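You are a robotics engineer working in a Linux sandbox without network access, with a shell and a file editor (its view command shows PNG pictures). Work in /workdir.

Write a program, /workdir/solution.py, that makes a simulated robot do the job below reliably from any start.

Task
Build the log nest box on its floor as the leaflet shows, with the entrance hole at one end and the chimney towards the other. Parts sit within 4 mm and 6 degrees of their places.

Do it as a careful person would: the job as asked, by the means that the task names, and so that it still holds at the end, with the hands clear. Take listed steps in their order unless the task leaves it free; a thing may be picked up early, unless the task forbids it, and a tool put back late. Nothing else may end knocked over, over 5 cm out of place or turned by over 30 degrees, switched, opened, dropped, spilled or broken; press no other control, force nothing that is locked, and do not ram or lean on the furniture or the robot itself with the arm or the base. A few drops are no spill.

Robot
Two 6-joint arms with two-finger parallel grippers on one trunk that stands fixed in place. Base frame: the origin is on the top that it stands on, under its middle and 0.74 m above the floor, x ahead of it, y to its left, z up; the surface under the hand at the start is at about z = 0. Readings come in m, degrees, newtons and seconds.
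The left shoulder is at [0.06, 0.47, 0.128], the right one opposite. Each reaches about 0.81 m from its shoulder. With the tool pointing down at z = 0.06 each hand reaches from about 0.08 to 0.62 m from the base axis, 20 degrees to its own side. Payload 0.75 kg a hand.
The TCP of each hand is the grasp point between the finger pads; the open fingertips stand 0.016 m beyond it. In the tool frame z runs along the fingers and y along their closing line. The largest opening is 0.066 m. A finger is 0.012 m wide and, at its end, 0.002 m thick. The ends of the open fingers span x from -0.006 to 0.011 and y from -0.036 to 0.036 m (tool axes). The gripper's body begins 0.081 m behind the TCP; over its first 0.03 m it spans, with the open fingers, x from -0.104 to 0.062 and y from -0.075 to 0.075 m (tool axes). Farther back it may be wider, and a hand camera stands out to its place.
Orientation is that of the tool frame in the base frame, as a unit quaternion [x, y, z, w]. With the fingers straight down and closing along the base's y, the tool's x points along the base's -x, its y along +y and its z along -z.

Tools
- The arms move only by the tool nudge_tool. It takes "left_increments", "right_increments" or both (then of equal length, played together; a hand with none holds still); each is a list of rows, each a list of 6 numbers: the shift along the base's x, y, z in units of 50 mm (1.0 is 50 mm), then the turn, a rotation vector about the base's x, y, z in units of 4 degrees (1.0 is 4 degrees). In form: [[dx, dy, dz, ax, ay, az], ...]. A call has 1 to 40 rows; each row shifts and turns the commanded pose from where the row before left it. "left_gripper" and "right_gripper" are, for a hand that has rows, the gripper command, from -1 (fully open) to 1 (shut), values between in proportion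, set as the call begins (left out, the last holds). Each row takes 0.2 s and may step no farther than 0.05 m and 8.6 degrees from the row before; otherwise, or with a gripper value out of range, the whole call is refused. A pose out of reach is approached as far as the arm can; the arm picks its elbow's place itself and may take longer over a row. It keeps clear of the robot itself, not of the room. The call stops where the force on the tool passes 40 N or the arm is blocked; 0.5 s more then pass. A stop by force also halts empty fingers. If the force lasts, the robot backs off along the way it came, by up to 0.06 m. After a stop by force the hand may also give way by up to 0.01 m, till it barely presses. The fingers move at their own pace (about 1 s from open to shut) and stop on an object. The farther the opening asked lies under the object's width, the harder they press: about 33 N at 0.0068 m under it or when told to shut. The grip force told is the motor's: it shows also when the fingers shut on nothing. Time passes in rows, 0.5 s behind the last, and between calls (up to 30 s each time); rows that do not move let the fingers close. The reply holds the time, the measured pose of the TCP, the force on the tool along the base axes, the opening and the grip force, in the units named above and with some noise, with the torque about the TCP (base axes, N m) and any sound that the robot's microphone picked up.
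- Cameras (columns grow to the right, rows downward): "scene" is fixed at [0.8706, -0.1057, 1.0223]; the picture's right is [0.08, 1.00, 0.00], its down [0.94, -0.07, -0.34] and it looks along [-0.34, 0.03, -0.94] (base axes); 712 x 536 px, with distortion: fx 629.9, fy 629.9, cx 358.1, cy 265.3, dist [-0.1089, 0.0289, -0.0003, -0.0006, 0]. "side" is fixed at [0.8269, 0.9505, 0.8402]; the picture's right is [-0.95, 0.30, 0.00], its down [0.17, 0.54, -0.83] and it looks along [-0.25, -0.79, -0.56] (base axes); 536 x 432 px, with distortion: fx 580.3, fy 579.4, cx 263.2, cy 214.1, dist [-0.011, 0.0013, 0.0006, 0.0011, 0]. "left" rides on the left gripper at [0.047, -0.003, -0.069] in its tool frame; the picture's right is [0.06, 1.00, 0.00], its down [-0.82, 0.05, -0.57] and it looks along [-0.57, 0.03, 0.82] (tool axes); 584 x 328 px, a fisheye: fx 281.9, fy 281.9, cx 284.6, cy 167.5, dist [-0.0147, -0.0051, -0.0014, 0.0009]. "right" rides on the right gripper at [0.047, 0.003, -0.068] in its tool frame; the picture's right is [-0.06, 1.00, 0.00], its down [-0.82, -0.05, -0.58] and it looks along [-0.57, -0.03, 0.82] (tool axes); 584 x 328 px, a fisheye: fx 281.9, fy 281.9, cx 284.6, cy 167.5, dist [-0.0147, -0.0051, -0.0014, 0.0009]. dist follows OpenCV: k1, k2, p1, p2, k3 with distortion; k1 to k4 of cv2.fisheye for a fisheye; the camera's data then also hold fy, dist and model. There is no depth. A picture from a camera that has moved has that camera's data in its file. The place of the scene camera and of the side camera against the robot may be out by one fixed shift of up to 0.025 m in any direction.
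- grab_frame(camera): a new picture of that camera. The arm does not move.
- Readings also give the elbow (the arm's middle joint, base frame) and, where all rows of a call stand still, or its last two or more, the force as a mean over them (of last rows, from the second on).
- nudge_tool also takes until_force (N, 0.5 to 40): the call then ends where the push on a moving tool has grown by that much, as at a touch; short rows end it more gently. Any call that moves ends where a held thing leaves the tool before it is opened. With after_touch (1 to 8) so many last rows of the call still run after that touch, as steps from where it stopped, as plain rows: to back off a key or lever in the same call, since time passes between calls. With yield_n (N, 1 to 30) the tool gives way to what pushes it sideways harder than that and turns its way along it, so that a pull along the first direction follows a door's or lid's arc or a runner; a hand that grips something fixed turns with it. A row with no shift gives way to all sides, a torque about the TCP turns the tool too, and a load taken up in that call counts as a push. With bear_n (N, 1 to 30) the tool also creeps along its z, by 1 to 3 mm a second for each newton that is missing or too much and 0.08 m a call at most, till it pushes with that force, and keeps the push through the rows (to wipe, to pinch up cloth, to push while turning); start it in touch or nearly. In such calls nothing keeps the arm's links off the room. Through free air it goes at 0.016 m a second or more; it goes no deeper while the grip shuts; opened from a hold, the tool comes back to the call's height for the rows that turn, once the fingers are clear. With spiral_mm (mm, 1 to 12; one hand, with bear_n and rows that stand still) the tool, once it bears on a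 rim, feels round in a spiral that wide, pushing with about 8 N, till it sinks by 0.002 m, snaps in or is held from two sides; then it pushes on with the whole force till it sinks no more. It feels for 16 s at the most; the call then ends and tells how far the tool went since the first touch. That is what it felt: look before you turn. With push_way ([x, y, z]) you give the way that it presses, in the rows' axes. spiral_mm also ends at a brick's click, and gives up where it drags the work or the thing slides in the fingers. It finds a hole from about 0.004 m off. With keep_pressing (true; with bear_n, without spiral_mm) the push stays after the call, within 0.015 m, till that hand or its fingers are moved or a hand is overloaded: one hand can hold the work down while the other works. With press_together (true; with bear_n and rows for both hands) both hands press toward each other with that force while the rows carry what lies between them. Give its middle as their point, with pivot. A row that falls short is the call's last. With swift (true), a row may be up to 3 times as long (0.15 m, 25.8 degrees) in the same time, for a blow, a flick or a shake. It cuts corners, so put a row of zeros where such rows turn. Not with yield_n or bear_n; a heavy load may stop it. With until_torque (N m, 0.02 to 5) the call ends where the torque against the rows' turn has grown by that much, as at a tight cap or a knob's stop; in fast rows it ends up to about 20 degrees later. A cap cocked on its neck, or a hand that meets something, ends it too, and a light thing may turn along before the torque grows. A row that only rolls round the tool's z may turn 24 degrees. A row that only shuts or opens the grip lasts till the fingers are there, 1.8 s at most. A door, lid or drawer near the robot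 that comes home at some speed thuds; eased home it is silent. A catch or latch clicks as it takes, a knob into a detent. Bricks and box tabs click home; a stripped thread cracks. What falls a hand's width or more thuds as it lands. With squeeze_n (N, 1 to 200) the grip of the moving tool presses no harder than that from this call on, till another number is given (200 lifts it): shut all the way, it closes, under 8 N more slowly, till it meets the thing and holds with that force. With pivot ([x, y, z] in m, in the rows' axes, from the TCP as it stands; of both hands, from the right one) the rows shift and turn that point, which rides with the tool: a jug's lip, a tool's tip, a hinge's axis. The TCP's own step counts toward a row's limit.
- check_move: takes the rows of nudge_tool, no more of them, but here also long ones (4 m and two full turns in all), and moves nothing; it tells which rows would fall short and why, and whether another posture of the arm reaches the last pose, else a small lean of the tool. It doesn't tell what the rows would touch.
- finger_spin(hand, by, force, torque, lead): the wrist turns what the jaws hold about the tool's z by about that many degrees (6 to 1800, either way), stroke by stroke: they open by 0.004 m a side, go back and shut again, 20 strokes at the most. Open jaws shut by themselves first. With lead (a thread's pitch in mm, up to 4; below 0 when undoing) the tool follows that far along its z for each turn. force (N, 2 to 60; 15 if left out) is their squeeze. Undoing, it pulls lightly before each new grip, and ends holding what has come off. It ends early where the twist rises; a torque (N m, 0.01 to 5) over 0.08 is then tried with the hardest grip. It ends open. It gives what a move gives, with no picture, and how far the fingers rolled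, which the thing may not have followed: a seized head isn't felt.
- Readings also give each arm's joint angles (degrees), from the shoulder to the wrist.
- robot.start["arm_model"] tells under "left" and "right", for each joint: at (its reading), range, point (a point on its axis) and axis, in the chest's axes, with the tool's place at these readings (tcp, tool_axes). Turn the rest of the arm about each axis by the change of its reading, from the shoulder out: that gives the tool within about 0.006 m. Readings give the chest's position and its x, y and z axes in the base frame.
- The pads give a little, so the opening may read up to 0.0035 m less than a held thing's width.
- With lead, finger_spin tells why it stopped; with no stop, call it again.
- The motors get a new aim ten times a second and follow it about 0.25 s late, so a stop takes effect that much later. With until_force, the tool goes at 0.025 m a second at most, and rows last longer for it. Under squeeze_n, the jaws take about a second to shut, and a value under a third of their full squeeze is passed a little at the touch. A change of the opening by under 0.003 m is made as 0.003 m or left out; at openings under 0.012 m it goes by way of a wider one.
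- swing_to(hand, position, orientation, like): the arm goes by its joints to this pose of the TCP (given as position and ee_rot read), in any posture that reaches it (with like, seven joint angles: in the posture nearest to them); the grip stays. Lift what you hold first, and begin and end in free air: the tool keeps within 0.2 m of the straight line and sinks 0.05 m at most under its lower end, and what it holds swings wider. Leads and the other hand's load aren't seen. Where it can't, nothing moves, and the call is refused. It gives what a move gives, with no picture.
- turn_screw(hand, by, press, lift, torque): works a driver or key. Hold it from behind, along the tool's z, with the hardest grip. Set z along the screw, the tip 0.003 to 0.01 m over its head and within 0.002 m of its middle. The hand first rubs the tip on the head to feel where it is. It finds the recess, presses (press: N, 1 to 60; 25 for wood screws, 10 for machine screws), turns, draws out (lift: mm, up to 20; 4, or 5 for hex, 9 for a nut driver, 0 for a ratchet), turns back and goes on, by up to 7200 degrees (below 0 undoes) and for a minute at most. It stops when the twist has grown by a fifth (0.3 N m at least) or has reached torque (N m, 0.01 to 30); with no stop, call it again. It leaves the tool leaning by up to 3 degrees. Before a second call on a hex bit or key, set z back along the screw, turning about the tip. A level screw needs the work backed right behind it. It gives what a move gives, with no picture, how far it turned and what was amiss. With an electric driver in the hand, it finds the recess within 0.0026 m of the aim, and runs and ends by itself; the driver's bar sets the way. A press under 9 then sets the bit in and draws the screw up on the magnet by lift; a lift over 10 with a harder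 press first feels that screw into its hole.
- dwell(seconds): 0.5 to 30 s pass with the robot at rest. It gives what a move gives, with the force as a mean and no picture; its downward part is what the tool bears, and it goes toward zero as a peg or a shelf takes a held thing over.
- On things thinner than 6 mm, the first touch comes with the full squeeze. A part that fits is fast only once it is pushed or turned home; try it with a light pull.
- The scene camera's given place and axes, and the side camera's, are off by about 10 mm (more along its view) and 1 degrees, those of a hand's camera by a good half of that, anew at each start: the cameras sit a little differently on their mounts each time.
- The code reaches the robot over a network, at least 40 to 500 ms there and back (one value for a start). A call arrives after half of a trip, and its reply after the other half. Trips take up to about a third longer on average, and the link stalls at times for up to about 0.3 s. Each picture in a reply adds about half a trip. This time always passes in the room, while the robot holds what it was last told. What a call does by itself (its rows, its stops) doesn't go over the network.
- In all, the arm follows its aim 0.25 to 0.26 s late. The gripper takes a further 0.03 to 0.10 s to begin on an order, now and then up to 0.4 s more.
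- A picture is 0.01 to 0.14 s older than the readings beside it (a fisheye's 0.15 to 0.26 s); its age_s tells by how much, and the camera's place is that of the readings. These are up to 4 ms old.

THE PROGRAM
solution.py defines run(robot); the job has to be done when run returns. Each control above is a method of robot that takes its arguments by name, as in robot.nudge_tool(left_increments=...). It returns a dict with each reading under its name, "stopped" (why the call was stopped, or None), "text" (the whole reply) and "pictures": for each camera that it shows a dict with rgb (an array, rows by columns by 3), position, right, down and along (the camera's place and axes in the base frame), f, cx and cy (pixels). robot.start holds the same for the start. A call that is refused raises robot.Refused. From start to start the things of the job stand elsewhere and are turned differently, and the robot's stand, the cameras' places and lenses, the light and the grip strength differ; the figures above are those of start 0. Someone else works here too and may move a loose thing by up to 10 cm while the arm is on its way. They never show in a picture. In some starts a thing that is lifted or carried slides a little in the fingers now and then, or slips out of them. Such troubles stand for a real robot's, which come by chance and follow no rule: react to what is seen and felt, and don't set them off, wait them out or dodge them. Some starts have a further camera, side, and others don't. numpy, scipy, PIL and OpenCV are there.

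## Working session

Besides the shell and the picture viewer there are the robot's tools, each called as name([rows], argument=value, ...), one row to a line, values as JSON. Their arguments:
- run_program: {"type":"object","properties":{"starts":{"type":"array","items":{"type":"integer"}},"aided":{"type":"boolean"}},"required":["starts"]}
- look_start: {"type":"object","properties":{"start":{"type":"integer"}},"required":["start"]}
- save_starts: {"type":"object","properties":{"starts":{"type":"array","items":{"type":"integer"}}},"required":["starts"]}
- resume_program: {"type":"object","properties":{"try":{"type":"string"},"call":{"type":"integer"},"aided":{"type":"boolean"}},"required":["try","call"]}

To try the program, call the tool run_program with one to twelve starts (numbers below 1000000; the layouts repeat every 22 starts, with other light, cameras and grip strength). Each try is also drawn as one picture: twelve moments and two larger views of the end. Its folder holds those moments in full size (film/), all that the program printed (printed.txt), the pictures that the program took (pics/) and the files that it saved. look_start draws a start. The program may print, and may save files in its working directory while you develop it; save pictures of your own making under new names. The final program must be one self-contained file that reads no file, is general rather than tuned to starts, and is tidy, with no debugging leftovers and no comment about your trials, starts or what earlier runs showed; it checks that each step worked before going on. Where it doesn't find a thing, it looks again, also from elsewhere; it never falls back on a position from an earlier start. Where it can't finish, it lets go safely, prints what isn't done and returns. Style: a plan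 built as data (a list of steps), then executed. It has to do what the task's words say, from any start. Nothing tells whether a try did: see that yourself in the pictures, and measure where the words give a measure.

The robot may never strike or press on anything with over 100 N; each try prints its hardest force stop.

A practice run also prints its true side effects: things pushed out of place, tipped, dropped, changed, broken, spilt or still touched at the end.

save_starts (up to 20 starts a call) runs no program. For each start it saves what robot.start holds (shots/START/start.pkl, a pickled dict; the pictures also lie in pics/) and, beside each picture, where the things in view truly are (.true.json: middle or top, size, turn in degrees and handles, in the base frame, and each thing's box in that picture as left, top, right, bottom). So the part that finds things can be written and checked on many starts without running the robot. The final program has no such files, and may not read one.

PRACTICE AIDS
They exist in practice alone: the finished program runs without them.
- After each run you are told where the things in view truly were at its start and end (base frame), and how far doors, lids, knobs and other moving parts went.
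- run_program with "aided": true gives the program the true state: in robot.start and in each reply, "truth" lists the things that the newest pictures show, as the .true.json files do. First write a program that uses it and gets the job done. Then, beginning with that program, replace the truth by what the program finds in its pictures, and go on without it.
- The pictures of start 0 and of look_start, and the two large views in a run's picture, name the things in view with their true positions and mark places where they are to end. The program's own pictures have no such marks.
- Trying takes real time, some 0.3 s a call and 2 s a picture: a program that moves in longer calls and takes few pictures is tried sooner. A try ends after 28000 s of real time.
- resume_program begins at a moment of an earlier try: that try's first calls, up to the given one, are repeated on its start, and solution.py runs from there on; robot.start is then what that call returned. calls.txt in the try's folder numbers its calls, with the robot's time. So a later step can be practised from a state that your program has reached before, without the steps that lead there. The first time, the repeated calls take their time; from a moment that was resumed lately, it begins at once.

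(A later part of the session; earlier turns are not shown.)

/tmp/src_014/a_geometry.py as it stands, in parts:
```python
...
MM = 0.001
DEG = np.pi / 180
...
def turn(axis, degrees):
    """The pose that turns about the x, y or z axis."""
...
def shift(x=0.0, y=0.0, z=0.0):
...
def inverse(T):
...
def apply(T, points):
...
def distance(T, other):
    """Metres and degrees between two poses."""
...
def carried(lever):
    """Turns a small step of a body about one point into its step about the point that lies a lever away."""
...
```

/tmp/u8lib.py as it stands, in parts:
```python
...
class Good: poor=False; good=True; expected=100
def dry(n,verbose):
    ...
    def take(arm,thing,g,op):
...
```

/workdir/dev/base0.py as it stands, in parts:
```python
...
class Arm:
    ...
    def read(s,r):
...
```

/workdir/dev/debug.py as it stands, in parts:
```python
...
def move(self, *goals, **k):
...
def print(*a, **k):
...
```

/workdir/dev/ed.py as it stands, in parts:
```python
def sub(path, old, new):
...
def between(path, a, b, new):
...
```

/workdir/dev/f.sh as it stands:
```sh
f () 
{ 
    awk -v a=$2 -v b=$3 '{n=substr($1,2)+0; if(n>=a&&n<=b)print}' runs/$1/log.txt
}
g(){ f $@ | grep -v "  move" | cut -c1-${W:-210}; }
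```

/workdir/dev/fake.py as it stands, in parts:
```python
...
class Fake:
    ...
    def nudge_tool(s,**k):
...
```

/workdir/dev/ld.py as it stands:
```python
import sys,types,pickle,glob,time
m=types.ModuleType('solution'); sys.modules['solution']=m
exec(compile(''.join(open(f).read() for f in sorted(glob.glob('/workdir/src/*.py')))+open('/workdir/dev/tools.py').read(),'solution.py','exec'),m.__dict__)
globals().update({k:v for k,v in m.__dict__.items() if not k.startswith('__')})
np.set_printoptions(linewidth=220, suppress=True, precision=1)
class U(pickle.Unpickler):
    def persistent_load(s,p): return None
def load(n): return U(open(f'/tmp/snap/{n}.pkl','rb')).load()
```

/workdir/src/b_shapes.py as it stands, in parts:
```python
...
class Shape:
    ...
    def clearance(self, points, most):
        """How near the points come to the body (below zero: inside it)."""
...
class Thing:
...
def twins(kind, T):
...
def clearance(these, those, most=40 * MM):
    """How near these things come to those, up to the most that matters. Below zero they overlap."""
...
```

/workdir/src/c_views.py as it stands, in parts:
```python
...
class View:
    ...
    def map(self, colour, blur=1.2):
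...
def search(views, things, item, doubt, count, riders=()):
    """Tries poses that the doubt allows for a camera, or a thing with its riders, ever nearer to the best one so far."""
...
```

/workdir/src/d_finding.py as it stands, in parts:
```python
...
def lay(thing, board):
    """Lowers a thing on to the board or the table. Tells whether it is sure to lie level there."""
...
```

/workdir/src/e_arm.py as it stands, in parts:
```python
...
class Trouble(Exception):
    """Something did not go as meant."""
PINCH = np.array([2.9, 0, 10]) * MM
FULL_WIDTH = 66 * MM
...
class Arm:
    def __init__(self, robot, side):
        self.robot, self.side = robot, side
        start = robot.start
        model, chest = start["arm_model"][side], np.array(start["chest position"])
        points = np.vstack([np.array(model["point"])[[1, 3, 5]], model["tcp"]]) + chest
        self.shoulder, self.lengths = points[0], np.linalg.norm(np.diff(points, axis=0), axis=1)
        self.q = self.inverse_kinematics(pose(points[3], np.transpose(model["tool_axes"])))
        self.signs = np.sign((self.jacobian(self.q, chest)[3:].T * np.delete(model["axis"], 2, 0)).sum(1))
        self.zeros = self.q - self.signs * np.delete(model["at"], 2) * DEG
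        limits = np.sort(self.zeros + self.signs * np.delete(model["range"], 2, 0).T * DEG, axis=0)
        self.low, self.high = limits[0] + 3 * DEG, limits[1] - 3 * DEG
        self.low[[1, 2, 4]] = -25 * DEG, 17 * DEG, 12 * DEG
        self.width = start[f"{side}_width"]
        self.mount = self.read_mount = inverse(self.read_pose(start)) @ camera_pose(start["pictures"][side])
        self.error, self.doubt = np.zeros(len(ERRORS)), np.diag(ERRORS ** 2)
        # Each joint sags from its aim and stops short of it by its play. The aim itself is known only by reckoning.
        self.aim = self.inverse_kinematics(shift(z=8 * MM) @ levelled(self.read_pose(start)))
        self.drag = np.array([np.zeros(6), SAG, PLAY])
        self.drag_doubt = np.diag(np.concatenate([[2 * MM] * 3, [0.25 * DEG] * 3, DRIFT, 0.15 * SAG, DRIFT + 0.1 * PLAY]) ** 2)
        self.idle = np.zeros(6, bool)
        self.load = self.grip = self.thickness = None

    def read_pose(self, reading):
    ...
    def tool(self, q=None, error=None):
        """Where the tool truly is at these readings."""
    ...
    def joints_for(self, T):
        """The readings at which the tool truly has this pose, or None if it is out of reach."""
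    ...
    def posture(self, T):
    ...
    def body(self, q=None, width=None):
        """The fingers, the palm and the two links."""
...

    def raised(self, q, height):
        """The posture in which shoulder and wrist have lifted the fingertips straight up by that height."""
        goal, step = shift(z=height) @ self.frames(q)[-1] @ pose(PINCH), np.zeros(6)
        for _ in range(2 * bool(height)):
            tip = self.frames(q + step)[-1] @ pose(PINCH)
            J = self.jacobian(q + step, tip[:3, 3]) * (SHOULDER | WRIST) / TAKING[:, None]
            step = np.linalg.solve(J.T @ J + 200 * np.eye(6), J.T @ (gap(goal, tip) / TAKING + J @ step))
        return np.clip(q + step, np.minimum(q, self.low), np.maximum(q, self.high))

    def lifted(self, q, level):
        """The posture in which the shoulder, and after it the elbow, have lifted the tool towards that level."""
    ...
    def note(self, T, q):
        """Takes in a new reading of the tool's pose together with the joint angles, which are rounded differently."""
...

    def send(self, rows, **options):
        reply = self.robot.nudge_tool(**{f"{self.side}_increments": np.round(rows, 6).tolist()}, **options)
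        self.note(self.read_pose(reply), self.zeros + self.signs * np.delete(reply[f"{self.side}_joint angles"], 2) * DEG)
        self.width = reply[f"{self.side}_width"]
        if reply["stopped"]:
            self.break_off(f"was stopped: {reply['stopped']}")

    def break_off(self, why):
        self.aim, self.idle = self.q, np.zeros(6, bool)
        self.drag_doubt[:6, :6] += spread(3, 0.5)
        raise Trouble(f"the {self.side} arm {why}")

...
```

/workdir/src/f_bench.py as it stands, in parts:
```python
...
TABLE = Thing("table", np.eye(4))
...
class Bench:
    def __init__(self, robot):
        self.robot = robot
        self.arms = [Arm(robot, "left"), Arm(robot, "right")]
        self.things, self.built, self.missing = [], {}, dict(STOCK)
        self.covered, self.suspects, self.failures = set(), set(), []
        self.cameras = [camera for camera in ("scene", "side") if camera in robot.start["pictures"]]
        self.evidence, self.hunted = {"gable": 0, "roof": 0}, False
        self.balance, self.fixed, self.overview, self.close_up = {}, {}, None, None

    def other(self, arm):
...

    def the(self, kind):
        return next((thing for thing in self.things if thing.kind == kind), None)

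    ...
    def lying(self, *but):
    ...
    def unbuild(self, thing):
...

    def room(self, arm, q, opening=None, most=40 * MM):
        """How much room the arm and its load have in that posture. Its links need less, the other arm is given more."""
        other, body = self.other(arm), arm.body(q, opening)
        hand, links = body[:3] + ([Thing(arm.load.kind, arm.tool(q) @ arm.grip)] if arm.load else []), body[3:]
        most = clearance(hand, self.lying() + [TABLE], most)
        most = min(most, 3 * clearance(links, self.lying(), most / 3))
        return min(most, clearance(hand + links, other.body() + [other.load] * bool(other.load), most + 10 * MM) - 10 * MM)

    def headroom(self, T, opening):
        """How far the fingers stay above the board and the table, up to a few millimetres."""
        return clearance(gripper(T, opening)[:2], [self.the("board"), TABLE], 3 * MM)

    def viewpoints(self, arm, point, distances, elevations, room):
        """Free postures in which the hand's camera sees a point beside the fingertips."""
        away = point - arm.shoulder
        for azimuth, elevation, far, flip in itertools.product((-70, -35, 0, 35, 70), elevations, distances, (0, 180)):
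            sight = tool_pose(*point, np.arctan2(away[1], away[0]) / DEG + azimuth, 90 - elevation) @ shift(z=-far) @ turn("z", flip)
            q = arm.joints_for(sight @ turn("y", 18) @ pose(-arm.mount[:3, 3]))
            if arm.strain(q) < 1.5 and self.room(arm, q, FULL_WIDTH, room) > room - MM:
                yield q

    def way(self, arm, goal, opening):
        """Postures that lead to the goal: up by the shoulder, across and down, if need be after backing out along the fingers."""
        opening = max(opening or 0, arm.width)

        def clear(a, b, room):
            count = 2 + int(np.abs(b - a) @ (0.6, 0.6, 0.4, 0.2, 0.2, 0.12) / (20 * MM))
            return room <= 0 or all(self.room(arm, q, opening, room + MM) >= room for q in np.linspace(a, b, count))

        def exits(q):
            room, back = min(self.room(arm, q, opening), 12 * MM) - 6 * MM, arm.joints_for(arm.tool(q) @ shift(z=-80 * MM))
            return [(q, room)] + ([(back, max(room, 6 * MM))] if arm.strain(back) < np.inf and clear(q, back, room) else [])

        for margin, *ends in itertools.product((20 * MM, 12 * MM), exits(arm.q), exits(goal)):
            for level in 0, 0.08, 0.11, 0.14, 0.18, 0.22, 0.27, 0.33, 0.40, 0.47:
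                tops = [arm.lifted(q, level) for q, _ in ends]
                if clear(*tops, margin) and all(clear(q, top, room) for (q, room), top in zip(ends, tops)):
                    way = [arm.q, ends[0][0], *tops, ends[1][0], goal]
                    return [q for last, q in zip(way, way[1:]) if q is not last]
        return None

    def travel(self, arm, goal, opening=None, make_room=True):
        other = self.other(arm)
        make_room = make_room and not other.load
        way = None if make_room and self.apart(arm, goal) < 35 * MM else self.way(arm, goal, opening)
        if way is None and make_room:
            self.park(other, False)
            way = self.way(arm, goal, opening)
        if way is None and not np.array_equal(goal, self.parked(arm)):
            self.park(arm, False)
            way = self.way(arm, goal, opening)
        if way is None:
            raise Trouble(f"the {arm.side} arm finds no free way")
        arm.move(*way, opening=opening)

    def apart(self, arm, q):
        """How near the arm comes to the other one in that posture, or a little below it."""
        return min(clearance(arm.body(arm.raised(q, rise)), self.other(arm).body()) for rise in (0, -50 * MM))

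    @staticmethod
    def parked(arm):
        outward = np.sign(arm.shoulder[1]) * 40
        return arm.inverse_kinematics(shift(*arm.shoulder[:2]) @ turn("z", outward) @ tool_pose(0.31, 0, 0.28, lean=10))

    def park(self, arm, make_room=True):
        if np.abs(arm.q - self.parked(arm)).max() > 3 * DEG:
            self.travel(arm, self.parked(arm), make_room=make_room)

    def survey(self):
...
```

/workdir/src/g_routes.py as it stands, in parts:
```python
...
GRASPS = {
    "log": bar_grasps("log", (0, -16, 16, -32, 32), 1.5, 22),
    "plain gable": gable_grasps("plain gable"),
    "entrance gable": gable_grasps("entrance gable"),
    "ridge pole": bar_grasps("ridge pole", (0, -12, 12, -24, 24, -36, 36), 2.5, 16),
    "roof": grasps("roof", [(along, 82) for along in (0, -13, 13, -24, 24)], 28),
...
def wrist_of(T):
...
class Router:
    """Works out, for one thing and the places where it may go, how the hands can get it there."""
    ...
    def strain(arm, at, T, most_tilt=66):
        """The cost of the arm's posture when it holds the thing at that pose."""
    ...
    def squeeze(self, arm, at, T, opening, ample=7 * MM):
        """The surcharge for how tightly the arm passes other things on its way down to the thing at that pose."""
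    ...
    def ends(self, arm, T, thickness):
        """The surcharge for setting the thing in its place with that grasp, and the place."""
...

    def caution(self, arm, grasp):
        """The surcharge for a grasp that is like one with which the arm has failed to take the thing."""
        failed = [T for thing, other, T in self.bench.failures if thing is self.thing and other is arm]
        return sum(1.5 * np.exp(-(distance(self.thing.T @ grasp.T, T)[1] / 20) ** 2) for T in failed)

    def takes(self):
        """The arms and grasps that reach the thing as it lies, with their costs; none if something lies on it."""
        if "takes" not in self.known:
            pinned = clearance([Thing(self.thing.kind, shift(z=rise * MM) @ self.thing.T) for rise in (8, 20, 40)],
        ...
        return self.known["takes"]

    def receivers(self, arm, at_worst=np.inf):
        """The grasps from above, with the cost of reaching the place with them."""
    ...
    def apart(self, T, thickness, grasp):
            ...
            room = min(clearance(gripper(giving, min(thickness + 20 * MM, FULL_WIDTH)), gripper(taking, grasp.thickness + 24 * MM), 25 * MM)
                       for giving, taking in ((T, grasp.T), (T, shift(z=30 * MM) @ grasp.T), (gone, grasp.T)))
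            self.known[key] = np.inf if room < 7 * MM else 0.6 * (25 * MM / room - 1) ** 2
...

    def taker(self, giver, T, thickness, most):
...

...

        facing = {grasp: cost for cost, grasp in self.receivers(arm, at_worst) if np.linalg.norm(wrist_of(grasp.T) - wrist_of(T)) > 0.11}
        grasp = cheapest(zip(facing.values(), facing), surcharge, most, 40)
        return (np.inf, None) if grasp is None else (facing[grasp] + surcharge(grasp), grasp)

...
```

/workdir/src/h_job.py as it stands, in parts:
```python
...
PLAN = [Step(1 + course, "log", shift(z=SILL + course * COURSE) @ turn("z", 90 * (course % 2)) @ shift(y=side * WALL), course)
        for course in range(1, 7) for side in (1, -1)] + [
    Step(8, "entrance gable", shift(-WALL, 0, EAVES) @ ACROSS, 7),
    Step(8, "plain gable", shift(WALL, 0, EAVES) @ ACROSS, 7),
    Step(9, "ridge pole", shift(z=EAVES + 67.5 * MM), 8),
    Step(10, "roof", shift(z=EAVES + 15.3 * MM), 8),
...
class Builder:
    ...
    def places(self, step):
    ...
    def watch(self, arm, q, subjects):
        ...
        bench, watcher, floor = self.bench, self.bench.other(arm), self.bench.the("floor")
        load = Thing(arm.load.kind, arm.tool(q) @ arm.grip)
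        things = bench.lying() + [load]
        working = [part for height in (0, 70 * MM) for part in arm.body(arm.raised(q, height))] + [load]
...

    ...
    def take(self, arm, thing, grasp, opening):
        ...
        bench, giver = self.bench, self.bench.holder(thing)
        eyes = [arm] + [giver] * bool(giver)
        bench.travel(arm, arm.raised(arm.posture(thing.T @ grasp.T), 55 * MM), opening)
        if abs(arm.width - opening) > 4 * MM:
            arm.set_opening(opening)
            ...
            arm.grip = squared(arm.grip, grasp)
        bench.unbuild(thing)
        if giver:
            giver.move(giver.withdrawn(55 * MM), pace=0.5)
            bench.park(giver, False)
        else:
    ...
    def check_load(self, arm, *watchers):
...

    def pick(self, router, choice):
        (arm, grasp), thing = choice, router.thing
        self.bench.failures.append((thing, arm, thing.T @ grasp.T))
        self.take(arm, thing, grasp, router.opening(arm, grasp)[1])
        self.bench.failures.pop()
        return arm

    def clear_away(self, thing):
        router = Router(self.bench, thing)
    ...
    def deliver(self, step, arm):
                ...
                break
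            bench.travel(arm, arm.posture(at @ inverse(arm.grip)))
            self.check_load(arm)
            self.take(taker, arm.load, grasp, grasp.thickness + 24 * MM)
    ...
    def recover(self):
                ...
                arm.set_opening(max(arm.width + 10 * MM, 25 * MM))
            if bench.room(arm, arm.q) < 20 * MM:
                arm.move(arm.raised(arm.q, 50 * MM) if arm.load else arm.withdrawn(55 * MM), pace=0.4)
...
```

View /workdir/v/a.png

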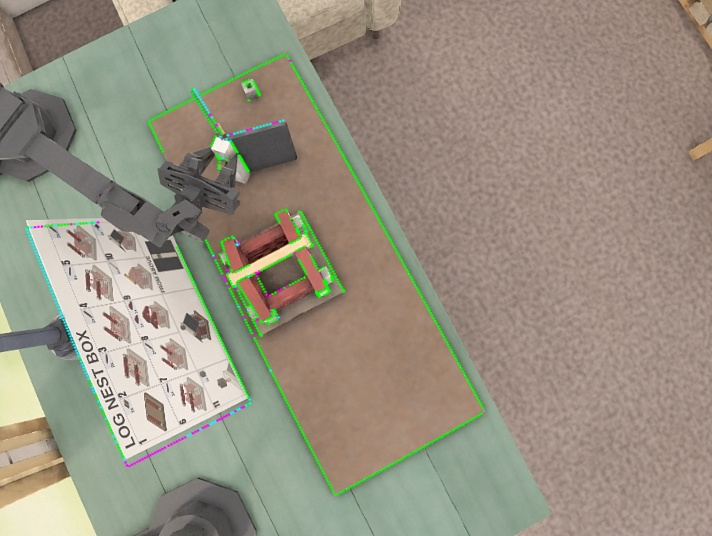

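```bash
cd /workdir; export OMP_NUM_THREADS=1; (FROM=10 timeout 550 python3 dev/u8.py 6 14 15 > /tmp/u8a.txt 2>&1 &  FROM=10 timeout 550 python3 dev/u8.py 16 20 7 > /tmp/u8b.txt 2>&1; wait); cat /tmp/u8a.txt /tmp/u8b.txt | cut -c1-250; grep -h -A12 "take .* roof" runs/01[3-6]_start*/log.txt | grep -o "^.*load [0-9/]* g\[[^]]*\]" | sed 's/ d\[[^]]*\]//g' | awk '{print}' | python3 -c "
import sys,re
for l in sys.stdin:
    g=[float(x) for x in re.search(r'g\[([^]]*)\]',l).group(1).split()]
    if abs(g[4])>2: print(l.strip())
"; grep -c "take .* roof" runs/01[3-6]_start*/log.txt | tr '\n' ' '
```

```text
6 left 0 {'pick': 2, 'hand': 1} Lroo(421,255) o-13 l30 c0 w52 gap12 >Rroo(330,59) o13 l-50 c0 w52 Lchi(551,310) o0 l0 c50 w49 cpu 20 sim 96
14 left 0 {'pick': 2, 'hand': 1} Lroo(422,259) o-13 l30 c0 w52 gap12 >Rroo(330,59) o13 l-50 c0 w52 Lchi(541,232) o0 l0 c50 w49 cpu 19 sim 95
15 left 0 {'pick': 2, 'hand': 1} Lroo(421,262) o-13 l50 c0 w52 gap13 >Rroo(330,-59) o13 l-20 c0 w52 Lchi(584,339) o0 l0 c50 w49 cpu 19 sim 98
16 left 0 {'pick': 2, 'hand': 1} Lroo(419,213) o-13 l30 c0 w52 gap12 >Rroo(370,60) o13 l-50 c0 w52 Lchi(651,269) o0 l0 c-50 w49 cpu 19 sim 95
20 left 0 {'pick': 2, 'hand': 1} Lroo(431,261) o-13 l30 c0 w52 gap12 >Rroo(330,60) o13 l-50 c0 w52 Lchi(660,255) o0 l-40 c0 w49 cpu 19 sim 91
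7 left 0 {'pick': 2, 'hand': 1} Lroo(434,262) o-13 l30 c0 w52 gap12 >Rroo(330,59) o13 l-50 c0 w52 Lchi(627,263) o0 l50 c0 w49 cpu 18 sim 91
[607 1029s] look  l 267/283 load 199/209 g[ 3.2 -0.8  0.1  0.6  2.2 -0.3]
[679 1161s] look  l 148/308 load 186/202 g[ 44.2  -1.2 -10.4   0.9  32.4  -0.3]
[615 1102s] look  l 63/304 load 197/215 g[ 56.4  -1.6 -18.8   1.1  42.4  -0.6]
runs/013_start11/log.txt:1 runs/013_start16/log.txt:2 runs/013_start25/log.txt:1 runs/013_start34/log.txt:2 runs/013_start4/log.txt:1 runs/013_start42/log.txt:0 runs/013_start6/log.txt:2 runs/013_start9/log.txt:2 runs/014_start14/log.txt:0 runs/014_start15/log.txt:2 runs/014_start16/log.txt:0 runs/014_start17/log.txt:2 runs/014_start20/log.txt:2 runs/014_start34/log.txt:2 runs/014_start42/log.txt:2 runs/014_start6/log.txt:0 runs/015_start14/log.txt:0 runs/015_start15/log.txt:0 runs/015_start16/log.txt:0 runs/015_start42/log.txt:0 runs/015_start500001/log.txt:0 runs/015_start500002/log.txt:0 runs/015_start500016/log.txt:0 runs/015_start6/log.txt:0 runs/016_start42/log.txt:3 runs/016_start500016/log.txt:7 
```

```bash
cd /workdir; export OMP_NUM_THREADS=1; cat > /tmp/t3.py <<'E'
import os; os.environ['FROM']='10'; os.environ['ALONG']='0,'
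exec(open('/tmp/u8lib.py').read())
Builder.build=lambda s:[]
for n in map(int,sys.argv[1:]):
    B=dry(n,False); b=B.bench; step=PLAN[-2]; L,R=b.arms; roof=b.the('roof'); b.park(L); b.park(R)
    pl=B.places(step); r=Router(b,roof,pl); board=b.the('board')
    name=lambda g:'%s%d'%('ab'[int(g.T[1,1]>0)],round(np.arctan2(g.T[0,2],-g.T[2,2])/DEG))
    nxt=[(g.cost+r.ends(R,g.T,g.thickness)[0],g) for g in GRASPS['roof']]; nxt=[x for x in nxt if x[0]<5]
    tk=[(c,g) for c,(a,g) in r.takes() if a is L and c<2]
    others=[o for o in r.around if o is not board]; out=[]
    for x,y,yaw in itertools.product(np.arange(.38,.52,.02),np.arange(.08,.26,.02),range(0,360,10)):
        T=shift(x,y,roof.T[2,3])@turn('z',yaw)
        o=[(c+r.strain(R,T,g.T),g) for c,g in nxt]; o=[k for k in o if k[0]<6]
        if not o: continue
        th=Thing('roof',T.copy())
        if not lay(th,board): continue
        room=clearance([th],others,.06)
        if room<.01: continue
        c,g=min(((c+r.squeeze(R,T,g.T,.052),g) for c,g in o),key=lambda k:k[0])
        c2,g2=min(((c+r.strain(L,T,g.T),g) for c,g in tk),key=lambda k:k[0])
        if c+c2<9: out.append((c+c2+2*(1-room/.06),x,y,yaw,room*1e3,c,name(g),c2,name(g2),R.joints_for(T@g.T)/DEG))
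    print(n,len(out))
    for o in sorted(out,key=lambda o:o[0])[:5]: print('  %.1f (%.2f %.2f) yaw %d room %.0f R %.1f %s L %.1f %s %s'%o)
E
(timeout 550 python3 /tmp/t3.py 0 1 15 8 > /tmp/a.txt 2>&1 & timeout 550 python3 /tmp/t3.py 16 6 20 13 > /tmp/b.txt 2>&1; wait); cat /tmp/a.txt /tmp/b.txt; grep -n -A22 "^def lay" src/*.py
```

```text
0 left 0 {} cpu 12 sim 10
0 0
1 left 0 {} cpu 11 sim 7
1 0
15 left 0 {} cpu 11 sim 8
15 0
8 left 0 {} cpu 12 sim 10
8 0
16 left 0 {} cpu 12 sim 7
16 28
  2.9 (0.46 0.14) yaw 220 room 25 R 1.6 b-50 L 0.1 a0 [  61.41   64.97   30.94  -26.29   39.14 -144.89]
  3.1 (0.46 0.12) yaw 220 room 12 R 1.4 b-50 L 0.1 a0 [  60.43   59.48   41.44  -28.36   34.25 -142.49]
  3.1 (0.42 0.12) yaw 270 room 55 R 2.6 b-40 L 0.3 a0 [ 51.52  65.54  24.81  27.67  59.47 133.75]
  3.2 (0.48 0.12) yaw 220 room 13 R 1.4 b-50 L 0.1 a0 [  58.67   62.48   35.72  -24.72   35.91 -147.29]
  3.2 (0.46 0.12) yaw 210 room 17 R 1.7 b-50 L 0.1 a0 [  63.     63.32   34.1   -36.96   43.93 -128.89]
6 left 0 {} cpu 11 sim 10
6 1
  6.6 (0.42 0.12) yaw 270 room 12 R 4.7 a-40 L 0.3 a0 [ 51.79  67.38  20.93  26.99  61.17 -44.89]
20 left 0 {} cpu 11 sim 10
20 0
13 left 0 {} cpu 11 sim 10
13 0
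src/d_finding.py:34:def lay(thing, board):
src/d_finding.py-35-    """Lowers a thing on to the board or the table. Tells whether it is sure to lie level there."""
src/d_finding.py-36-    corners = apply(thing.T, thing.shape.corners)
src/d_finding.py-37-    on_board = np.zeros(9, bool)
src/d_finding.py-38-    if board is not None:
src/d_finding.py-39-        local = apply(inverse(board.T), np.vstack([corners, thing.middle]))
src/d_finding.py-40-        on_board = (np.abs(local[:, :2]) < board.shape.high[:2]).all(1)
src/d_finding.py-41-    thing.T = shift(z=BOARD_TOP * on_board[-1] + FEET.get(thing.kind, 0) - corners[:, 2].min()) @ thing.T
src/d_finding.py-42-    level = on_board.all() or not on_board.any() or thing.kind in ("floor", "leaflet")
src/d_finding.py-43-    thing.doubt = spread((10, 10, 0.3), (0.15, 0.15, 5)) if level else spread((10, 10, 3), (2, 2, 5))
src/d_finding.py-44-    return level
src/d_finding.py-45-
src/d_finding.py-46-
src/d_finding.py-47-def probes(kind, rest):
src/d_finding.py-48-    """Groups of points on a lying thing that show one colour, and groups beside it that lack its main colour."""
src/d_finding.py-49-    thing = Thing(kind, rest)
src/d_finding.py-50-    corners = apply(rest, thing.shape.corners)
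src/d_finding.py-51-    low, high = corners.min(0), corners.max(0)
src/d_finding.py-52-    xs, ys = (np.linspace(a + 4 * MM, b - 4 * MM, int(np.clip((b - a) / (6 * MM), 3, 25)) | 1) for a, b in zip(low[:2], high[:2]))
src/d_finding.py-53-    eye = np.array([0, 0, 100.0])
src/d_finding.py-54-    rays = unit(np.array([(x, y, 0) for x in xs for y in ys]) - eye)
src/d_finding.py-55-    depth, colours, owner = cast([thing], eye, rays)
src/d_finding.py-56-    points = (eye + rays * depth[:, None] + (0, 0, BOARD_TOP * (kind not in ("board", "leaflet")) - low[2]))[owner == 0]
```

```bash
cd /workdir; export OMP_NUM_THREADS=1; cat dev/snap.py; . dev/f.sh; n=$(grep -m1 "no ridge pole" runs/017_start20/log.txt | sed 's/\[\([0-9]*\) .*/\1/'); W=200 f 017_start20 $((n-6)) $((n+2)); n=$(grep -m1 "no plain gable" runs/017_start500002/log.txt | sed 's/\[\([0-9]*\) .*/\1/'); W=200 f 017_start500002 $((n-3)) $((n+1)); grep -n "not where it was" runs/017_start15/log.txt runs/017_start500001/log.txt | grep TROUBLE | cut -c1-120
```

```text
# snap.py RUNDIR n1 n2 ... : replay the run's own solution.py and pickle the builder at these calls -> /tmp/snap/RUN_n.pkl
exec(open('/workdir/dev/replay.py').read())
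import os, shutil, types, copy
d=os.path.abspath(sys.argv[1]); name=os.path.basename(d); stops=list(map(int,sys.argv[2:]))
w='/tmp/rp_'+name; shutil.rmtree(w,ignore_errors=True); os.makedirs(w); os.makedirs('/tmp/snap',exist_ok=True); os.chdir(w)
m=types.ModuleType('solution'); sys.modules['solution']=m
src=d+'/solution.py' if os.path.exists(d+'/solution.py') else '/workdir/solution.py'
exec(compile(open(src).read(),'solution.py','exec'),m.__dict__)
class P(pickle.Pickler):
    def persistent_id(s,o): return 'robot' if isinstance(o,m.Spy) else None
log0=m.log; seen=set()
def log(*a):
    log0(*a); n=m.SPY.n
    if n in stops and n not in seen and a[0] in('look','glance'):
        seen.add(n); P(open(f'/tmp/snap/{name}_{n}.pkl','wb')).dump(m.BUILDER); print('saved',n,flush=True)
        if n==max(stops): os._exit(0)
m.log=log
try: m.run(Replay(d))
except End as e: print('end',e)
[569 882s]   opening r 32.0 -> 32.1
[570 884s]   move r 1 [ 0.  -5.9  0.   0.  -1.3  0.5] err [ 0.27 -0.35  0.18 -0.2   0.13  0.24]
[573 884s] look  +S r 366/414 d[-0.1 -0.1 -0.2 -0.  -0.  -0. ] l 208/375 d[ 0.2  0.1 -0.  -0.  -0.   0. ] floor 31/43 POOR log 0/20 w0.19 POOR leaflet 34/52 w0.19 1.6s
[573 884s] === END True cpu 21
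[574 884s]    truth plain gable [55.  0. 90.] 0 est err [ 0.3 -0.  -0.5  0.1 -0.3 -0.2]
[575 884s] glance scene
[575 884s] === STEP 9 ridge pole [  0.    0.  157.5]
[575 884s] TROUBLE no ridge pole can be brought to its place
[575 884s] PRINT Stage 9: no ridge pole can be brought to its place.
[575 884s] > recover
[575 884s] > park left 
[576 893s]   move l 1 [132.2 -23.1  14.  -43.3  11.5  73.9] err [-0.3  -0.17  0.03  0.02 -0.17 -0.13]
[576 893s] > park right 
[577 898s]   move r 1 [-89.7 -42.5  44.7  -5.5  -3.2  43.2] err [-0.02  0.04 -0.26 -0.13  0.23 -0.25]
[670 1151s]   move r 1 [-71.4  -8.3  -8.7  -8.3  24.4  64.2] err [-0.19 -0.14  0.17  0.2   0.29 -0.47]
[671 1151s] glance scene NEW plain gable [ 363.3 -260.7   39.6]
[671 1151s] > peer 
[672 1158s]   move r 1 [ 54.9  11.   16.8  32.6 -11.4  75.1] err [-0.4  -0.05 -0.02  0.26  0.26 -0.68]
[673 1158s] look  r 280/307 d[-0.2  1.5 -0.2 -0.4 -0.3 -0.1] floor 5/7 MOVED plain gable [ 0.3  1.  -3.1  0.2  0.1 -0.4] 0.2s
[673 1158s] examine plain gable True [ 0.   0.2  0.9 -1.  -0.1 -0. ] at [ 328.1 -253.6   24.5] zz [-0.9  9.4 -3.4]
[673 1158s] === STEP 8 plain gable [56.  0. 90.]
[673 1158s] TROUBLE no plain gable can be brought to its place
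[673 1158s] PRINT Stage 8: no plain gable can be brought to its place.
[673 1158s] > recover
[673 1158s] > park left 
[673 1158s] > park right 
[674 1165s]   move r 1 [-54.2 -11.  -16.8 -33.   10.9 -73.9] err [ 0.63  0.02  0.27 -0.06  0.11  0.66]
runs/017_start15/log.txt:185:[138 266s] TROUBLE the log is not where it was
runs/017_start15/log.txt:202:[151 292s] TROUBLE the log is not where it was
runs/017_start15/log.txt:219:[164 318s] TROUBLE the log is not where it was
runs/017_start15/log.txt:257:[186 368s] TROUBLE the log is not where it was
runs/017_start15/log.txt:278:[200 395s] TROUBLE the log is not where it was
runs/017_start15/log.txt:318:[221 444s] TROUBLE the log is not where it was
runs/017_start500001/log.txt:244:[176 346s] TROUBLE the log is not where it was
runs/017_start500001/log.txt:281:[198 390s] TROUBLE the log is not where it was
```

```bash
cd /workdir; export OMP_NUM_THREADS=1; timeout 570 python3 dev/snap.py runs/017_start42 683 691 693 > /tmp/s1.txt 2>&1; tail -3 /tmp/s1.txt; ls /tmp/snap | grep 017
```

```text
end diverged at 157: nudge_tool grab_frame
017_start6_125.pkl
017_start6_128.pkl
```

```bash
cd /workdir; export OMP_NUM_THREADS=1; cat > /tmp/t4.py <<'E'
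exec(open('/workdir/dev/ld.py').read())
class R: pass
for run,n in (('6',634),('14',678),('15',713),('16',546),('42',692),('500001',703)):
    st,tape=pickle.load(open(f'runs/017_start{run}/tape.pkl','rb'))
    r=R(); r.start=st; L,Rr=Arm(r,'left'),Arm(r,'right')
    if len(tape)<n: print(run,'tape ends',len(tape)); continue
    q=tape[n-1][2]
    for a in (L,Rr): a.q=a.zeros+a.signs*np.delete(q[f'{a.side}_joint angles'],2)*DEG; a.width=q[f'{a.side}_width']
    print(run,'left',q['left_position'],'right',q['right_position'],q['right_contact_force'],'hands %.0f'%(clearance(L.body(),Rr.body(),.3)*1e3))
    for g in GRASPS['roof']:
        T=L.tool()@inverse(g.T)
        if T[2,2]>.99 and abs(abs(apply(g.T,PINCH)[0])-.013)<.001 and g.T[0,2]*apply(g.T,PINCH)[0]<0: print('   roof-right arm %.0f'%(clearance([Thing('roof',T)],Rr.body(),.3)*1e3))
E
python3 /tmp/t4.py
```

```text
6 left [0.3346, 0.0721, 0.3372] right [0.429, -0.0796, 0.2357] [2.1, 0.2, 0.0] hands 52
   roof-right arm -4
   roof-right arm -4
14 left [0.3609, 0.0931, 0.3469] right [0.4305, -0.0843, 0.245] [5.7, 2.8, 1.1] hands 77
   roof-right arm 3
   roof-right arm 3
15 left [0.3439, 0.0731, 0.338] right [0.4305, -0.073, 0.2365] [4.0, 2.2, -0.3] hands 54
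   roof-right arm 4
   roof-right arm 4
16 left [0.3251, 0.0994, 0.2952] right [0.4073, -0.119, 0.237] [2.8, 3.5, 1.5] hands 99
   roof-right arm 40
   roof-right arm 40
42 left [0.358, 0.0872, 0.3315] right [0.4188, -0.0741, 0.2362] [1.6, -0.5, -2.1] hands 70
   roof-right arm -9
   roof-right arm -14
   roof-right arm -9
   roof-right arm -13
500001 left [0.363, 0.0844, 0.3426] right [0.4207, -0.0763, 0.2349] [1.7, 0.0, -1.3] hands 58
   roof-right arm -14
   roof-right arm -12
```

```bash
cd /workdir; . dev/f.sh; W=230 f 017_start15 126 152 | grep -v evidence; W=230 f 017_start500001 168 178 | grep -v evidence
```

```text
[126 242s]   move r 1 [ 0.   2.4  0.   0.6 -1.1 -0.8] err [ 0.05 -0.2   0.31 -0.01 -0.32 -0.03]
[127 242s] look  r 255/270 d[ 0.  -0.1  0.1 -0.   0.   0.1] floor 0/0 0.2s
[128 245s]   move r 2 [ 0.   2.5  0.   0.8 -1.4 -1.2] err [ 0.03  0.21 -0.29  0.1   0.04 -0.09]
[129 246s]   opening r 0.0 -> 25.1
[130 248s]   move r 1 [ 0.  -4.5  0.  -0.9  2.   1.8] err [-0.02  0.01  0.79 -0.17  0.22  0.4 ]
[131 248s] look  r 188/202 d[-0.1 -0.  -0.1  0.  -0.   0.1] load 158/169 g[-1.3 -0.8  0.5 -0.4 -0.7  0.1] floor 0/0 0.2s
[131 248s] > park left 
[132 254s]   move l 2 [ 73.8 -44.3  10.8  74.4  36.3  77.2] err [ 0.06  0.5  -0.93 -0.3  -0.18  0.18]
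[133 258s]   move r 1 [ 38.6 -23.4  16.1 -50.1  15.6  85.3] err [-0.02  0.93 -1.23  0.09  0.09 -0.49]
[134 258s] look  r 303/328 d[-0.3 -1.  -0.2 -0.1 -0.1  0. ] load 135/142 g[ 0.1 -0.1 -0.1 -0.5  0.   0.3] floor 0/0 0.2s
[134 258s] > take left log  
[135 266s]   move l 3 [-75.9  36.7 -32.  -40.5  -4.7 -95.4] err [ 2.18 -4.97 -2.19 -3.4   0.43 -0.4 ]
[138 266s] look  +S l 326/475 d[-1.2 -0.3 -0.1 -0.1 -0.2  0.2] r 377/413 d[ 1.3  0.1 -1.6  0.   0.2 -0.2] load 177/196 g[-0.   0.   0.2  0.1  0.  -0.1] floor 42/71 POOR log 5/30 w0.24 1.0s
[138 266s] TROUBLE the log is not where it was
[138 266s] PRINT Stage 3: the log is not where it was.
[138 266s] > recover
[139 271s]   move l 1 [ 0.  -5.2  0.  -1.  -5.4 -3.3] err [-0.54 -0.05  0.39  0.03  0.54 -0.2 ]
[140 273s]   move r 1 [ 0.  -4.9  0.  -0.2 -0.9 -1.7] err [ 0.98  0.14 -0.39 -0.04  0.35 -0.25]
[140 273s] > park left 
[141 280s]   move l 3 [ 74.2 -27.   34.7  45.2   9.3  99.1] err [-0.03  0.86 -0.55  0.24  0.34 -0.05]
[143 280s] look  +S r 310/328 d[-0.7  0.2  0.7  0.1 -0.1  0.1] load 158/165 g[ 0.  -0.1 -0.2 -0.5  0.   0.3] floor 0/0 0.4s
[144 280s] glance scene
[144 280s] === STEP 3 log [  0. -56.  42.]
[145 282s]   move r 1 [ 2.9  2.2 -1.7 -0.9 -2.2  2.2] err [ 0.2   0.62 -0.05  0.04  0.45  0.04]
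[146 282s] look  r 303/331 d[-0.3 -0.1  0.3 -0.  -0.1  0. ] load 136/144 g[-0.   0.   0.   0.4 -0.  -0.2] floor 0/0 0.2s
[146 282s] > take left log  
[147 292s]   move l 3 [-76.   35.8 -30.3 -41.7  -6.9 -93.6] err [ 1.93 -4.79 -1.11 -2.86  0.21  0.09]
[150 292s] look  +S l 318/492 d[-1.4 -0.9 -0.3 -0.1 -0.2  0.2] r 373/429 d[ 1.7  1.1 -1.3 -0.   0.2 -0.2] load 155/185 g[ 0.   0.   0.2  0.2  0.  -0.1] floor 50/80 POOR log 1/35 w0.12 1.1s
[151 292s] glance scene
[151 292s] TROUBLE the log is not where it was
[151 292s] PRINT Stage 3: the log is not where it was.
[151 292s] > recover
[152 297s]   move l 1 [ 0.  -5.3  0.  -1.1 -5.1 -3.3] err [-0.7   0.04  0.67  0.08  0.65  0.1 ]
[168 333s] look  +S r 261/289 d[ 0.1 -0.3 -0.2  0.1  0.  -0.1] load 134/147 g[-0.  -0.1  0.1 -0.3  0.1  0.3] floor 0/0 0.4s
[169 333s] glance scene
[169 333s] === STEP 3 log [  0. -56.  42.]
[170 336s]   move r 1 [ 3.5  3.  -4.4 -0.5  0.2  2. ] err [-3.47  2.74  2.81  0.39  2.23 -0.58]
[172 336s] look  +S r 289/307 d[ 0.1 -0.   0.3 -0.   0.  -0. ] load 103/111 g[ 0.1 -0.  -0.   0.1  0.3 -0.1] floor 29/32 0.5s
[172 336s] > take left log  
[173 346s]   move l 3 [-76.3  46.2 -33.4 -49.5  -6.5 -89.2] err [ 1.37 -4.23 -2.33 -3.51  0.38 -0.98]
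[176 346s] look  +S l 409/516 d[-0.1 -1.3  0.3  0.2  0.1  0.1] r 391/454 d[ 0.6  0.4 -2.4  0.1  0.4 -0.3] load 142/162 g[-0.4 -0.   0.5  0.3 -0.  -0.1] floor 80/114 MOVED board [-0.7  3.2 -0.3 -0.3 -1.4 -0.5] 1.0s
[176 346s] TROUBLE the log is not where it was
[176 346s] PRINT Stage 3: the log is not where it was.
[176 346s] > recover
[177 350s]   move l 1 [ 0.  -5.4  0.  -1.  -4.1 -3.9] err [-1.04  0.13  0.4  -0.15 -0.22  0.42]
[177 350s] > park left 
[178 356s]   move l 3 [ 74.6 -37.   37.2  55.2   8.3  91.4] err [ 0.6   0.18 -0.33 -0.08  0.92  1.77]
```

```bash
cd /workdir; export OMP_NUM_THREADS=1; (timeout 1500 python3 dev/snap.py runs/017_start20 575 > /tmp/s1.txt 2>&1; timeout 1500 python3 dev/snap.py runs/017_start500002 673 > /tmp/s2.txt 2>&1) > /dev/null 2>&1 &
cd /workdir; cp -r src /tmp/src_017; cat dev/ed.py; grep -n "other(" src/*.py dev/debug.py dev/u8.py | cut -c1-170; grep -n "failures" src/*.py dev/*.py | cut -c1-170; sed -n 270,279p src/e_arm.py; sed -n 120,160p dev/debug.py
```

```text
def sub(path, old, new):
    path = path if '/' in path else [p for p in __import__('glob').glob('/workdir/src/*.py') if p.split('/')[-1][0] == path][0]
    s = open(path).read()
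    assert s.count(old) == 1, (path, old, s.count(old))
    open(path, 'w').write(s.replace(old, new))
def between(path, a, b, new):
    path = path if '/' in path else [p for p in __import__('glob').glob('/workdir/src/*.py') if p.split('/')[-1][0] == path][0]
    s = open(path).read()
    assert s.count(a) == 1, (path, a, s.count(a))
    i = s.index(a); j = s.index(b, i) if b else len(s)
    open(path, 'w').write(s[:i] + new + s[j:])
src/f_bench.py:22:    def other(self, arm):
src/f_bench.py:73:        view.riding, view.screens = gripper(inverse(arm.mount), arm.width)[:2], self.other(arm).body()
src/f_bench.py:317:        other, body = self.other(arm), arm.body(q, opening)
src/f_bench.py:357:        other = self.other(arm)
src/f_bench.py:372:        return min(clearance(arm.body(arm.raised(q, rise)), self.other(arm).body()) for rise in (0, -50 * MM))
src/g_routes.py:170:        arm, at_worst = self.bench.other(giver), 3 if sideways(T) else np.inf
src/g_routes.py:190:                   if sideways(grasp.T) or abs(wrist_of(grasp.T)[0]) > 55 * MM and self.receivers(self.bench.other(arm))]
src/g_routes.py:198:        taker, held = self.bench.other(giver), inverse(giver.grip)
src/h_job.py:107:        bench, watcher, floor = self.bench, self.bench.other(arm), self.bench.the("floor")
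src/h_job.py:313:            router, taker = Router(bench, arm.load, self.places(step)), bench.other(arm)
src/f_bench.py:17:        self.covered, self.suspects, self.failures = set(), set(), []
src/g_routes.py:124:        failed = [T for thing, other, T in self.bench.failures if thing is self.thing and other is arm]
src/h_job.py:276:        self.bench.failures.append((thing, arm, thing.T @ grasp.T))
src/h_job.py:278:        self.bench.failures.pop()
            off = (self.q - exact) * ~free
            off[free] = -np.linalg.lstsq(J[:, free], J @ off, rcond=None)[0]
            options.append((((J @ off) ** 2).sum() + scatter @ free, np.where(free, exact + off, self.q)))
        return min(options, key=lambda option: option[0])[1]

    def poise(self, T, point, tolerance, height):
        """Brings the tool to that height, from where shoulder and wrist can lower it to a pose. Tells how far it had to go."""
        start = self.tool()
        for _ in range(4):
            above = self.raised(self.fewest_moves(T, point, tolerance), height)
def tell_apart(self, thing, views):
    e = dict(self.evidence); k = thing.kind; T = thing.T; _tell(self, thing, views)
    if e != self.evidence: log('evidence', k, {m: round(float(v), 2) for m, v in self.evidence.items()}, 'FLIP' * bool(k != thing.kind or distance(T, thing.T)[1] > 90))
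Bench.tell_apart = tell_apart
START = int(os.getcwd().split('start')[-1]) if 'start' in os.getcwd() else 0
DICE, DROPS = np.random.default_rng(START), []
_travel = Bench.travel
def travel(self, arm, goal, opening=None, make_room=True):
    if 500000 <= START < 600000 and arm.load and len(DROPS) < 5 and DICE.random() < .2:
        way = self.way(arm, goal, opening)
        if way and self.apart(arm, goal) > .035:
            way = [arm.q] + way; k = int(np.argmax([np.abs(b - a)[[0, 2, 5]].sum() for a, b in zip(way, way[1:])]))
            arm.move(*way[1:k + 1], way[k] + DICE.uniform(.1, 1) * (way[k + 1] - way[k]))
            DROPS.append(1); log('HOOK DROP', arm.load.kind, arm.load.middle * 1e3)
            arm.set_opening(min(arm.thickness + .012, FULL_WIDTH)); arm.set_opening(0); raise Trouble('hook drop')
    return _travel(self, arm, goal, opening, make_room)
Bench.travel = travel
_run = run
def run(robot):
    global SPY
    SPY = Spy(robot)
    try: _run(SPY); SPY.grab_frame(camera='scene'); report(BUILDER.bench)
    except SystemExit: _print('exceptions')
    except Exception: print(traceback.format_exc()[-900:]); log(traceback.format_exc())
    pickle.dump((robot.start, SPY.tape), open('tape.pkl', 'wb'))
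```

```bash
cd /workdir; export OMP_NUM_THREADS=1; python3 - <<'E'
exec(open('dev/ed.py').read())
sub('e','''        self.load = self.grip = self.thickness = None
''','''        self.other = self.load = self.grip = self.thickness = None
''')
sub('e','''    def raised(self, q, height):''','''    def carried(self, q=None):
        """The load in that posture, if there is one."""
        return [Thing(self.load.kind, self.tool(q) @ self.grip)] if self.load else []

    def raised(self, q, height):''')
between('e','    def send(self, rows','    def break_off','''    def read(self, reply):
        self.note(self.read_pose(reply), self.zeros + self.signs * np.delete(reply[f"{self.side}_joint angles"], 2) * DEG)
        self.width = reply[f"{self.side}_width"]

    def send(self, rows, **options):
        reply = self.robot.nudge_tool(**{f"{self.side}_increments": np.round(rows, 6).tolist()}, **options)
        self.read(reply)
        if reply["stopped"]:
            offset = self.other.aim - self.other.q
            self.other.read(reply)
            self.other.aim = self.other.q + offset
            self.break_off(f"was stopped: {reply['stopped']}")

''')
sub('f','''        self.arms = [Arm(robot, "left"), Arm(robot, "right")]
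''','''        self.arms = left, right = Arm(robot, "left"), Arm(robot, "right")
        left.other, right.other = right, left
''')
between('f','    def other(self, arm):','    def the(self','')
sub('f','self.other(arm).body()\n        return view','arm.other.body()\n        return view')
between('f','    def room(self, arm','    def headroom','''    def room(self, arm, q, opening=None, most=40 * MM):
        """How much room the arm and its load have in that posture: from the things, and from the other arm, which is given more."""
        body, load = arm.body(q, opening), arm.carried(q)
        from_things = min(clearance(body[:3] + load, self.lying() + [TABLE], most), 3 * clearance(body[3:], self.lying(), most / 3))
        from_arm = clearance(body + load, arm.other.body() + arm.other.carried(), most + 10 * MM)
        return np.array([from_things, max(from_arm - 10 * MM, from_arm / 2)])

''')
sub('f','self.room(arm, q, FULL_WIDTH, room) > room - MM','self.room(arm, q, FULL_WIDTH, room).min() > room - MM')
between('f','    def way(self, arm','    @staticmethod\n    def parked','''    def way(self, arm, goal, opening):
        """Postures that lead to the goal: up by the shoulder, across and down, if need be after backing out along the fingers."""
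        opening, usual = max(opening or 0, arm.width), np.array([6, 9]) * MM

        def clear(a, b, need):
            count = 2 + int(np.abs(b - a) @ (0.6, 0.6, 0.4, 0.2, 0.2, 0.12) / (20 * MM))
            return all((self.room(arm, q, opening, np.max(need) + MM) >= need).all() for q in np.linspace(a, b, count))

        def exits(q):
            room, back = self.room(arm, q, opening, 12 * MM), arm.joints_for(arm.tool(q) @ shift(z=-80 * MM))
            need = np.where(room > 0, usual * room / (12 * MM), -1)
            return [(q, need)] + ([(back, usual)] if arm.strain(back) < np.inf and clear(q, back, need) else [])

        if self.room(arm, goal, opening).min() <= 0:
            return None
        for margin, *ends in itertools.product((20 * MM, 12 * MM), exits(arm.q), exits(goal)):
            for level in 0, 0.08, 0.11, 0.14, 0.18, 0.22, 0.27, 0.33, 0.40, 0.47:
                tops = [arm.lifted(q, level) for q, _ in ends]
                if clear(*tops, margin) and all(clear(q, top, need) for (q, need), top in zip(ends, tops)):
                    way = [arm.q, ends[0][0], *tops, ends[1][0], goal]
                    return [q for last, q in zip(way, way[1:]) if q is not last]
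        return None

    def travel(self, arm, goal, opening=None, make_room=True):
        make_room = make_room and not arm.other.load
        way = None if make_room and self.apart(arm, goal) < 35 * MM else self.way(arm, goal, opening)
        if way is None and make_room:
            self.park(arm.other, False)
            way = self.way(arm, goal, opening)
        if way is None and not np.array_equal(goal, self.parked(arm)):
            self.park(arm, False)
            way = self.way(arm, goal, opening)
        if way is None:
            raise Trouble(f"the {arm.side} arm finds no free way")
        arm.move(*way, opening=opening)

    @staticmethod
    def apart(arm, q):
        """How near the arm and its load come to the other arm and its load in that posture, or a little below it."""
        others = arm.other.body() + arm.other.carried()
        return min(clearance(arm.body(posture) + arm.carried(posture), others) for posture in (q, arm.raised(q, -50 * MM)))

''')
between('g','    def caution(self','    def takes(self','''    def caution(self, arm, grasp):
        """The surcharge for a grasp that is like one with which the arm has failed to take the thing."""
        failed = [twins(thing.kind, np.eye(4)) @ other.T for thing, hand, other in self.bench.failures if thing is self.thing and hand is arm]
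        return sum(1.5 * np.exp(-(min(distance(grasp.T, T)[1] for T in alike) / 20) ** 2) for alike in failed)

''')
sub('g','''                       for giving, taking in ((T, grasp.T), (T, shift(z=30 * MM) @ grasp.T), (gone, grasp.T)))''',
'''                       for giving, taking in [(gone, grasp.T)] + [(T, shift(z=rise * MM) @ grasp.T) for rise in (0, 28, 55)])''')
sub('g','arm, at_worst = self.bench.other(giver), 3','arm, at_worst = giver.other, 3')
sub('g','''        facing = {grasp: cost for cost, grasp in self.receivers(arm, at_worst) if np.linalg.norm(wrist_of(grasp.T) - wrist_of(T)) > 0.11}
''','''        facing = {grasp: cost + self.caution(arm, grasp) for cost, grasp in self.receivers(arm, at_worst)
                  if np.linalg.norm(wrist_of(grasp.T) - wrist_of(T)) > 0.11}
''')
sub('g','self.receivers(self.bench.other(arm))','self.receivers(arm.other)')
sub('g','self.bench.other(giver), inverse','giver.other, inverse')
sub('h','self.bench, self.bench.other(arm), self','self.bench, arm.other, self')
sub('h','''        load = Thing(arm.load.kind, arm.tool(q) @ arm.grip)
        things''','''        load, = arm.carried(q)
        things''')
sub('h','self.places(step)), bench.other(arm)','self.places(step)), arm.other')
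sub('h','''            bench.travel(arm, arm.posture(at @ inverse(arm.grip)))
            self.check_load(arm)''','''            bench.park(taker)
            bench.travel(arm, arm.posture(at @ inverse(arm.grip)))
            self.check_load(arm)''')
sub('h','''        eyes = [arm] + [giver] * bool(giver)
''','''        eyes = [arm] + [giver] * bool(giver)
        bench.failures.append((thing, arm, grasp))
''')
sub('h','''        bench.unbuild(thing)
        if giver:''','''        bench.unbuild(thing)
        bench.failures.pop()
        if giver:''')
between('h','    def pick(self','    def clear_away','''    def pick(self, router, choice):
        arm, grasp = choice
        self.take(arm, router.thing, grasp, router.opening(arm, grasp)[1])
        return arm

''')
sub('h','bench.room(arm, arm.q) < 20','bench.room(arm, arm.q).min() < 20')
E
grep -n "def carried\|carried(" src/a_geometry.py src/c_views.py src/f_bench.py | head; cat >> dev/ld.py <<'E'
_load=load
def load(n):
    B=_load(n); L,R=B.bench.arms; L.other,R.other=R,L; B.bench.failures=[f for f in B.bench.failures if not isinstance(f[2],np.ndarray)]; return B
E
```

```text
src/a_geometry.py:82:def carried(lever):
src/f_bench.py:88:            A = carried(thing.T[:3, 3] - apply(tool, PINCH))
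src/f_bench.py:315:        body, load = arm.body(q, opening), arm.carried(q)
src/f_bench.py:317:        from_arm = clearance(body + load, arm.other.body() + arm.other.carried(), most + 10 * MM)
src/f_bench.py:372:        others = arm.other.body() + arm.other.carried()
src/f_bench.py:373:        return min(clearance(arm.body(posture) + arm.carried(posture), others) for posture in (q, arm.raised(q, -50 * MM)))
```

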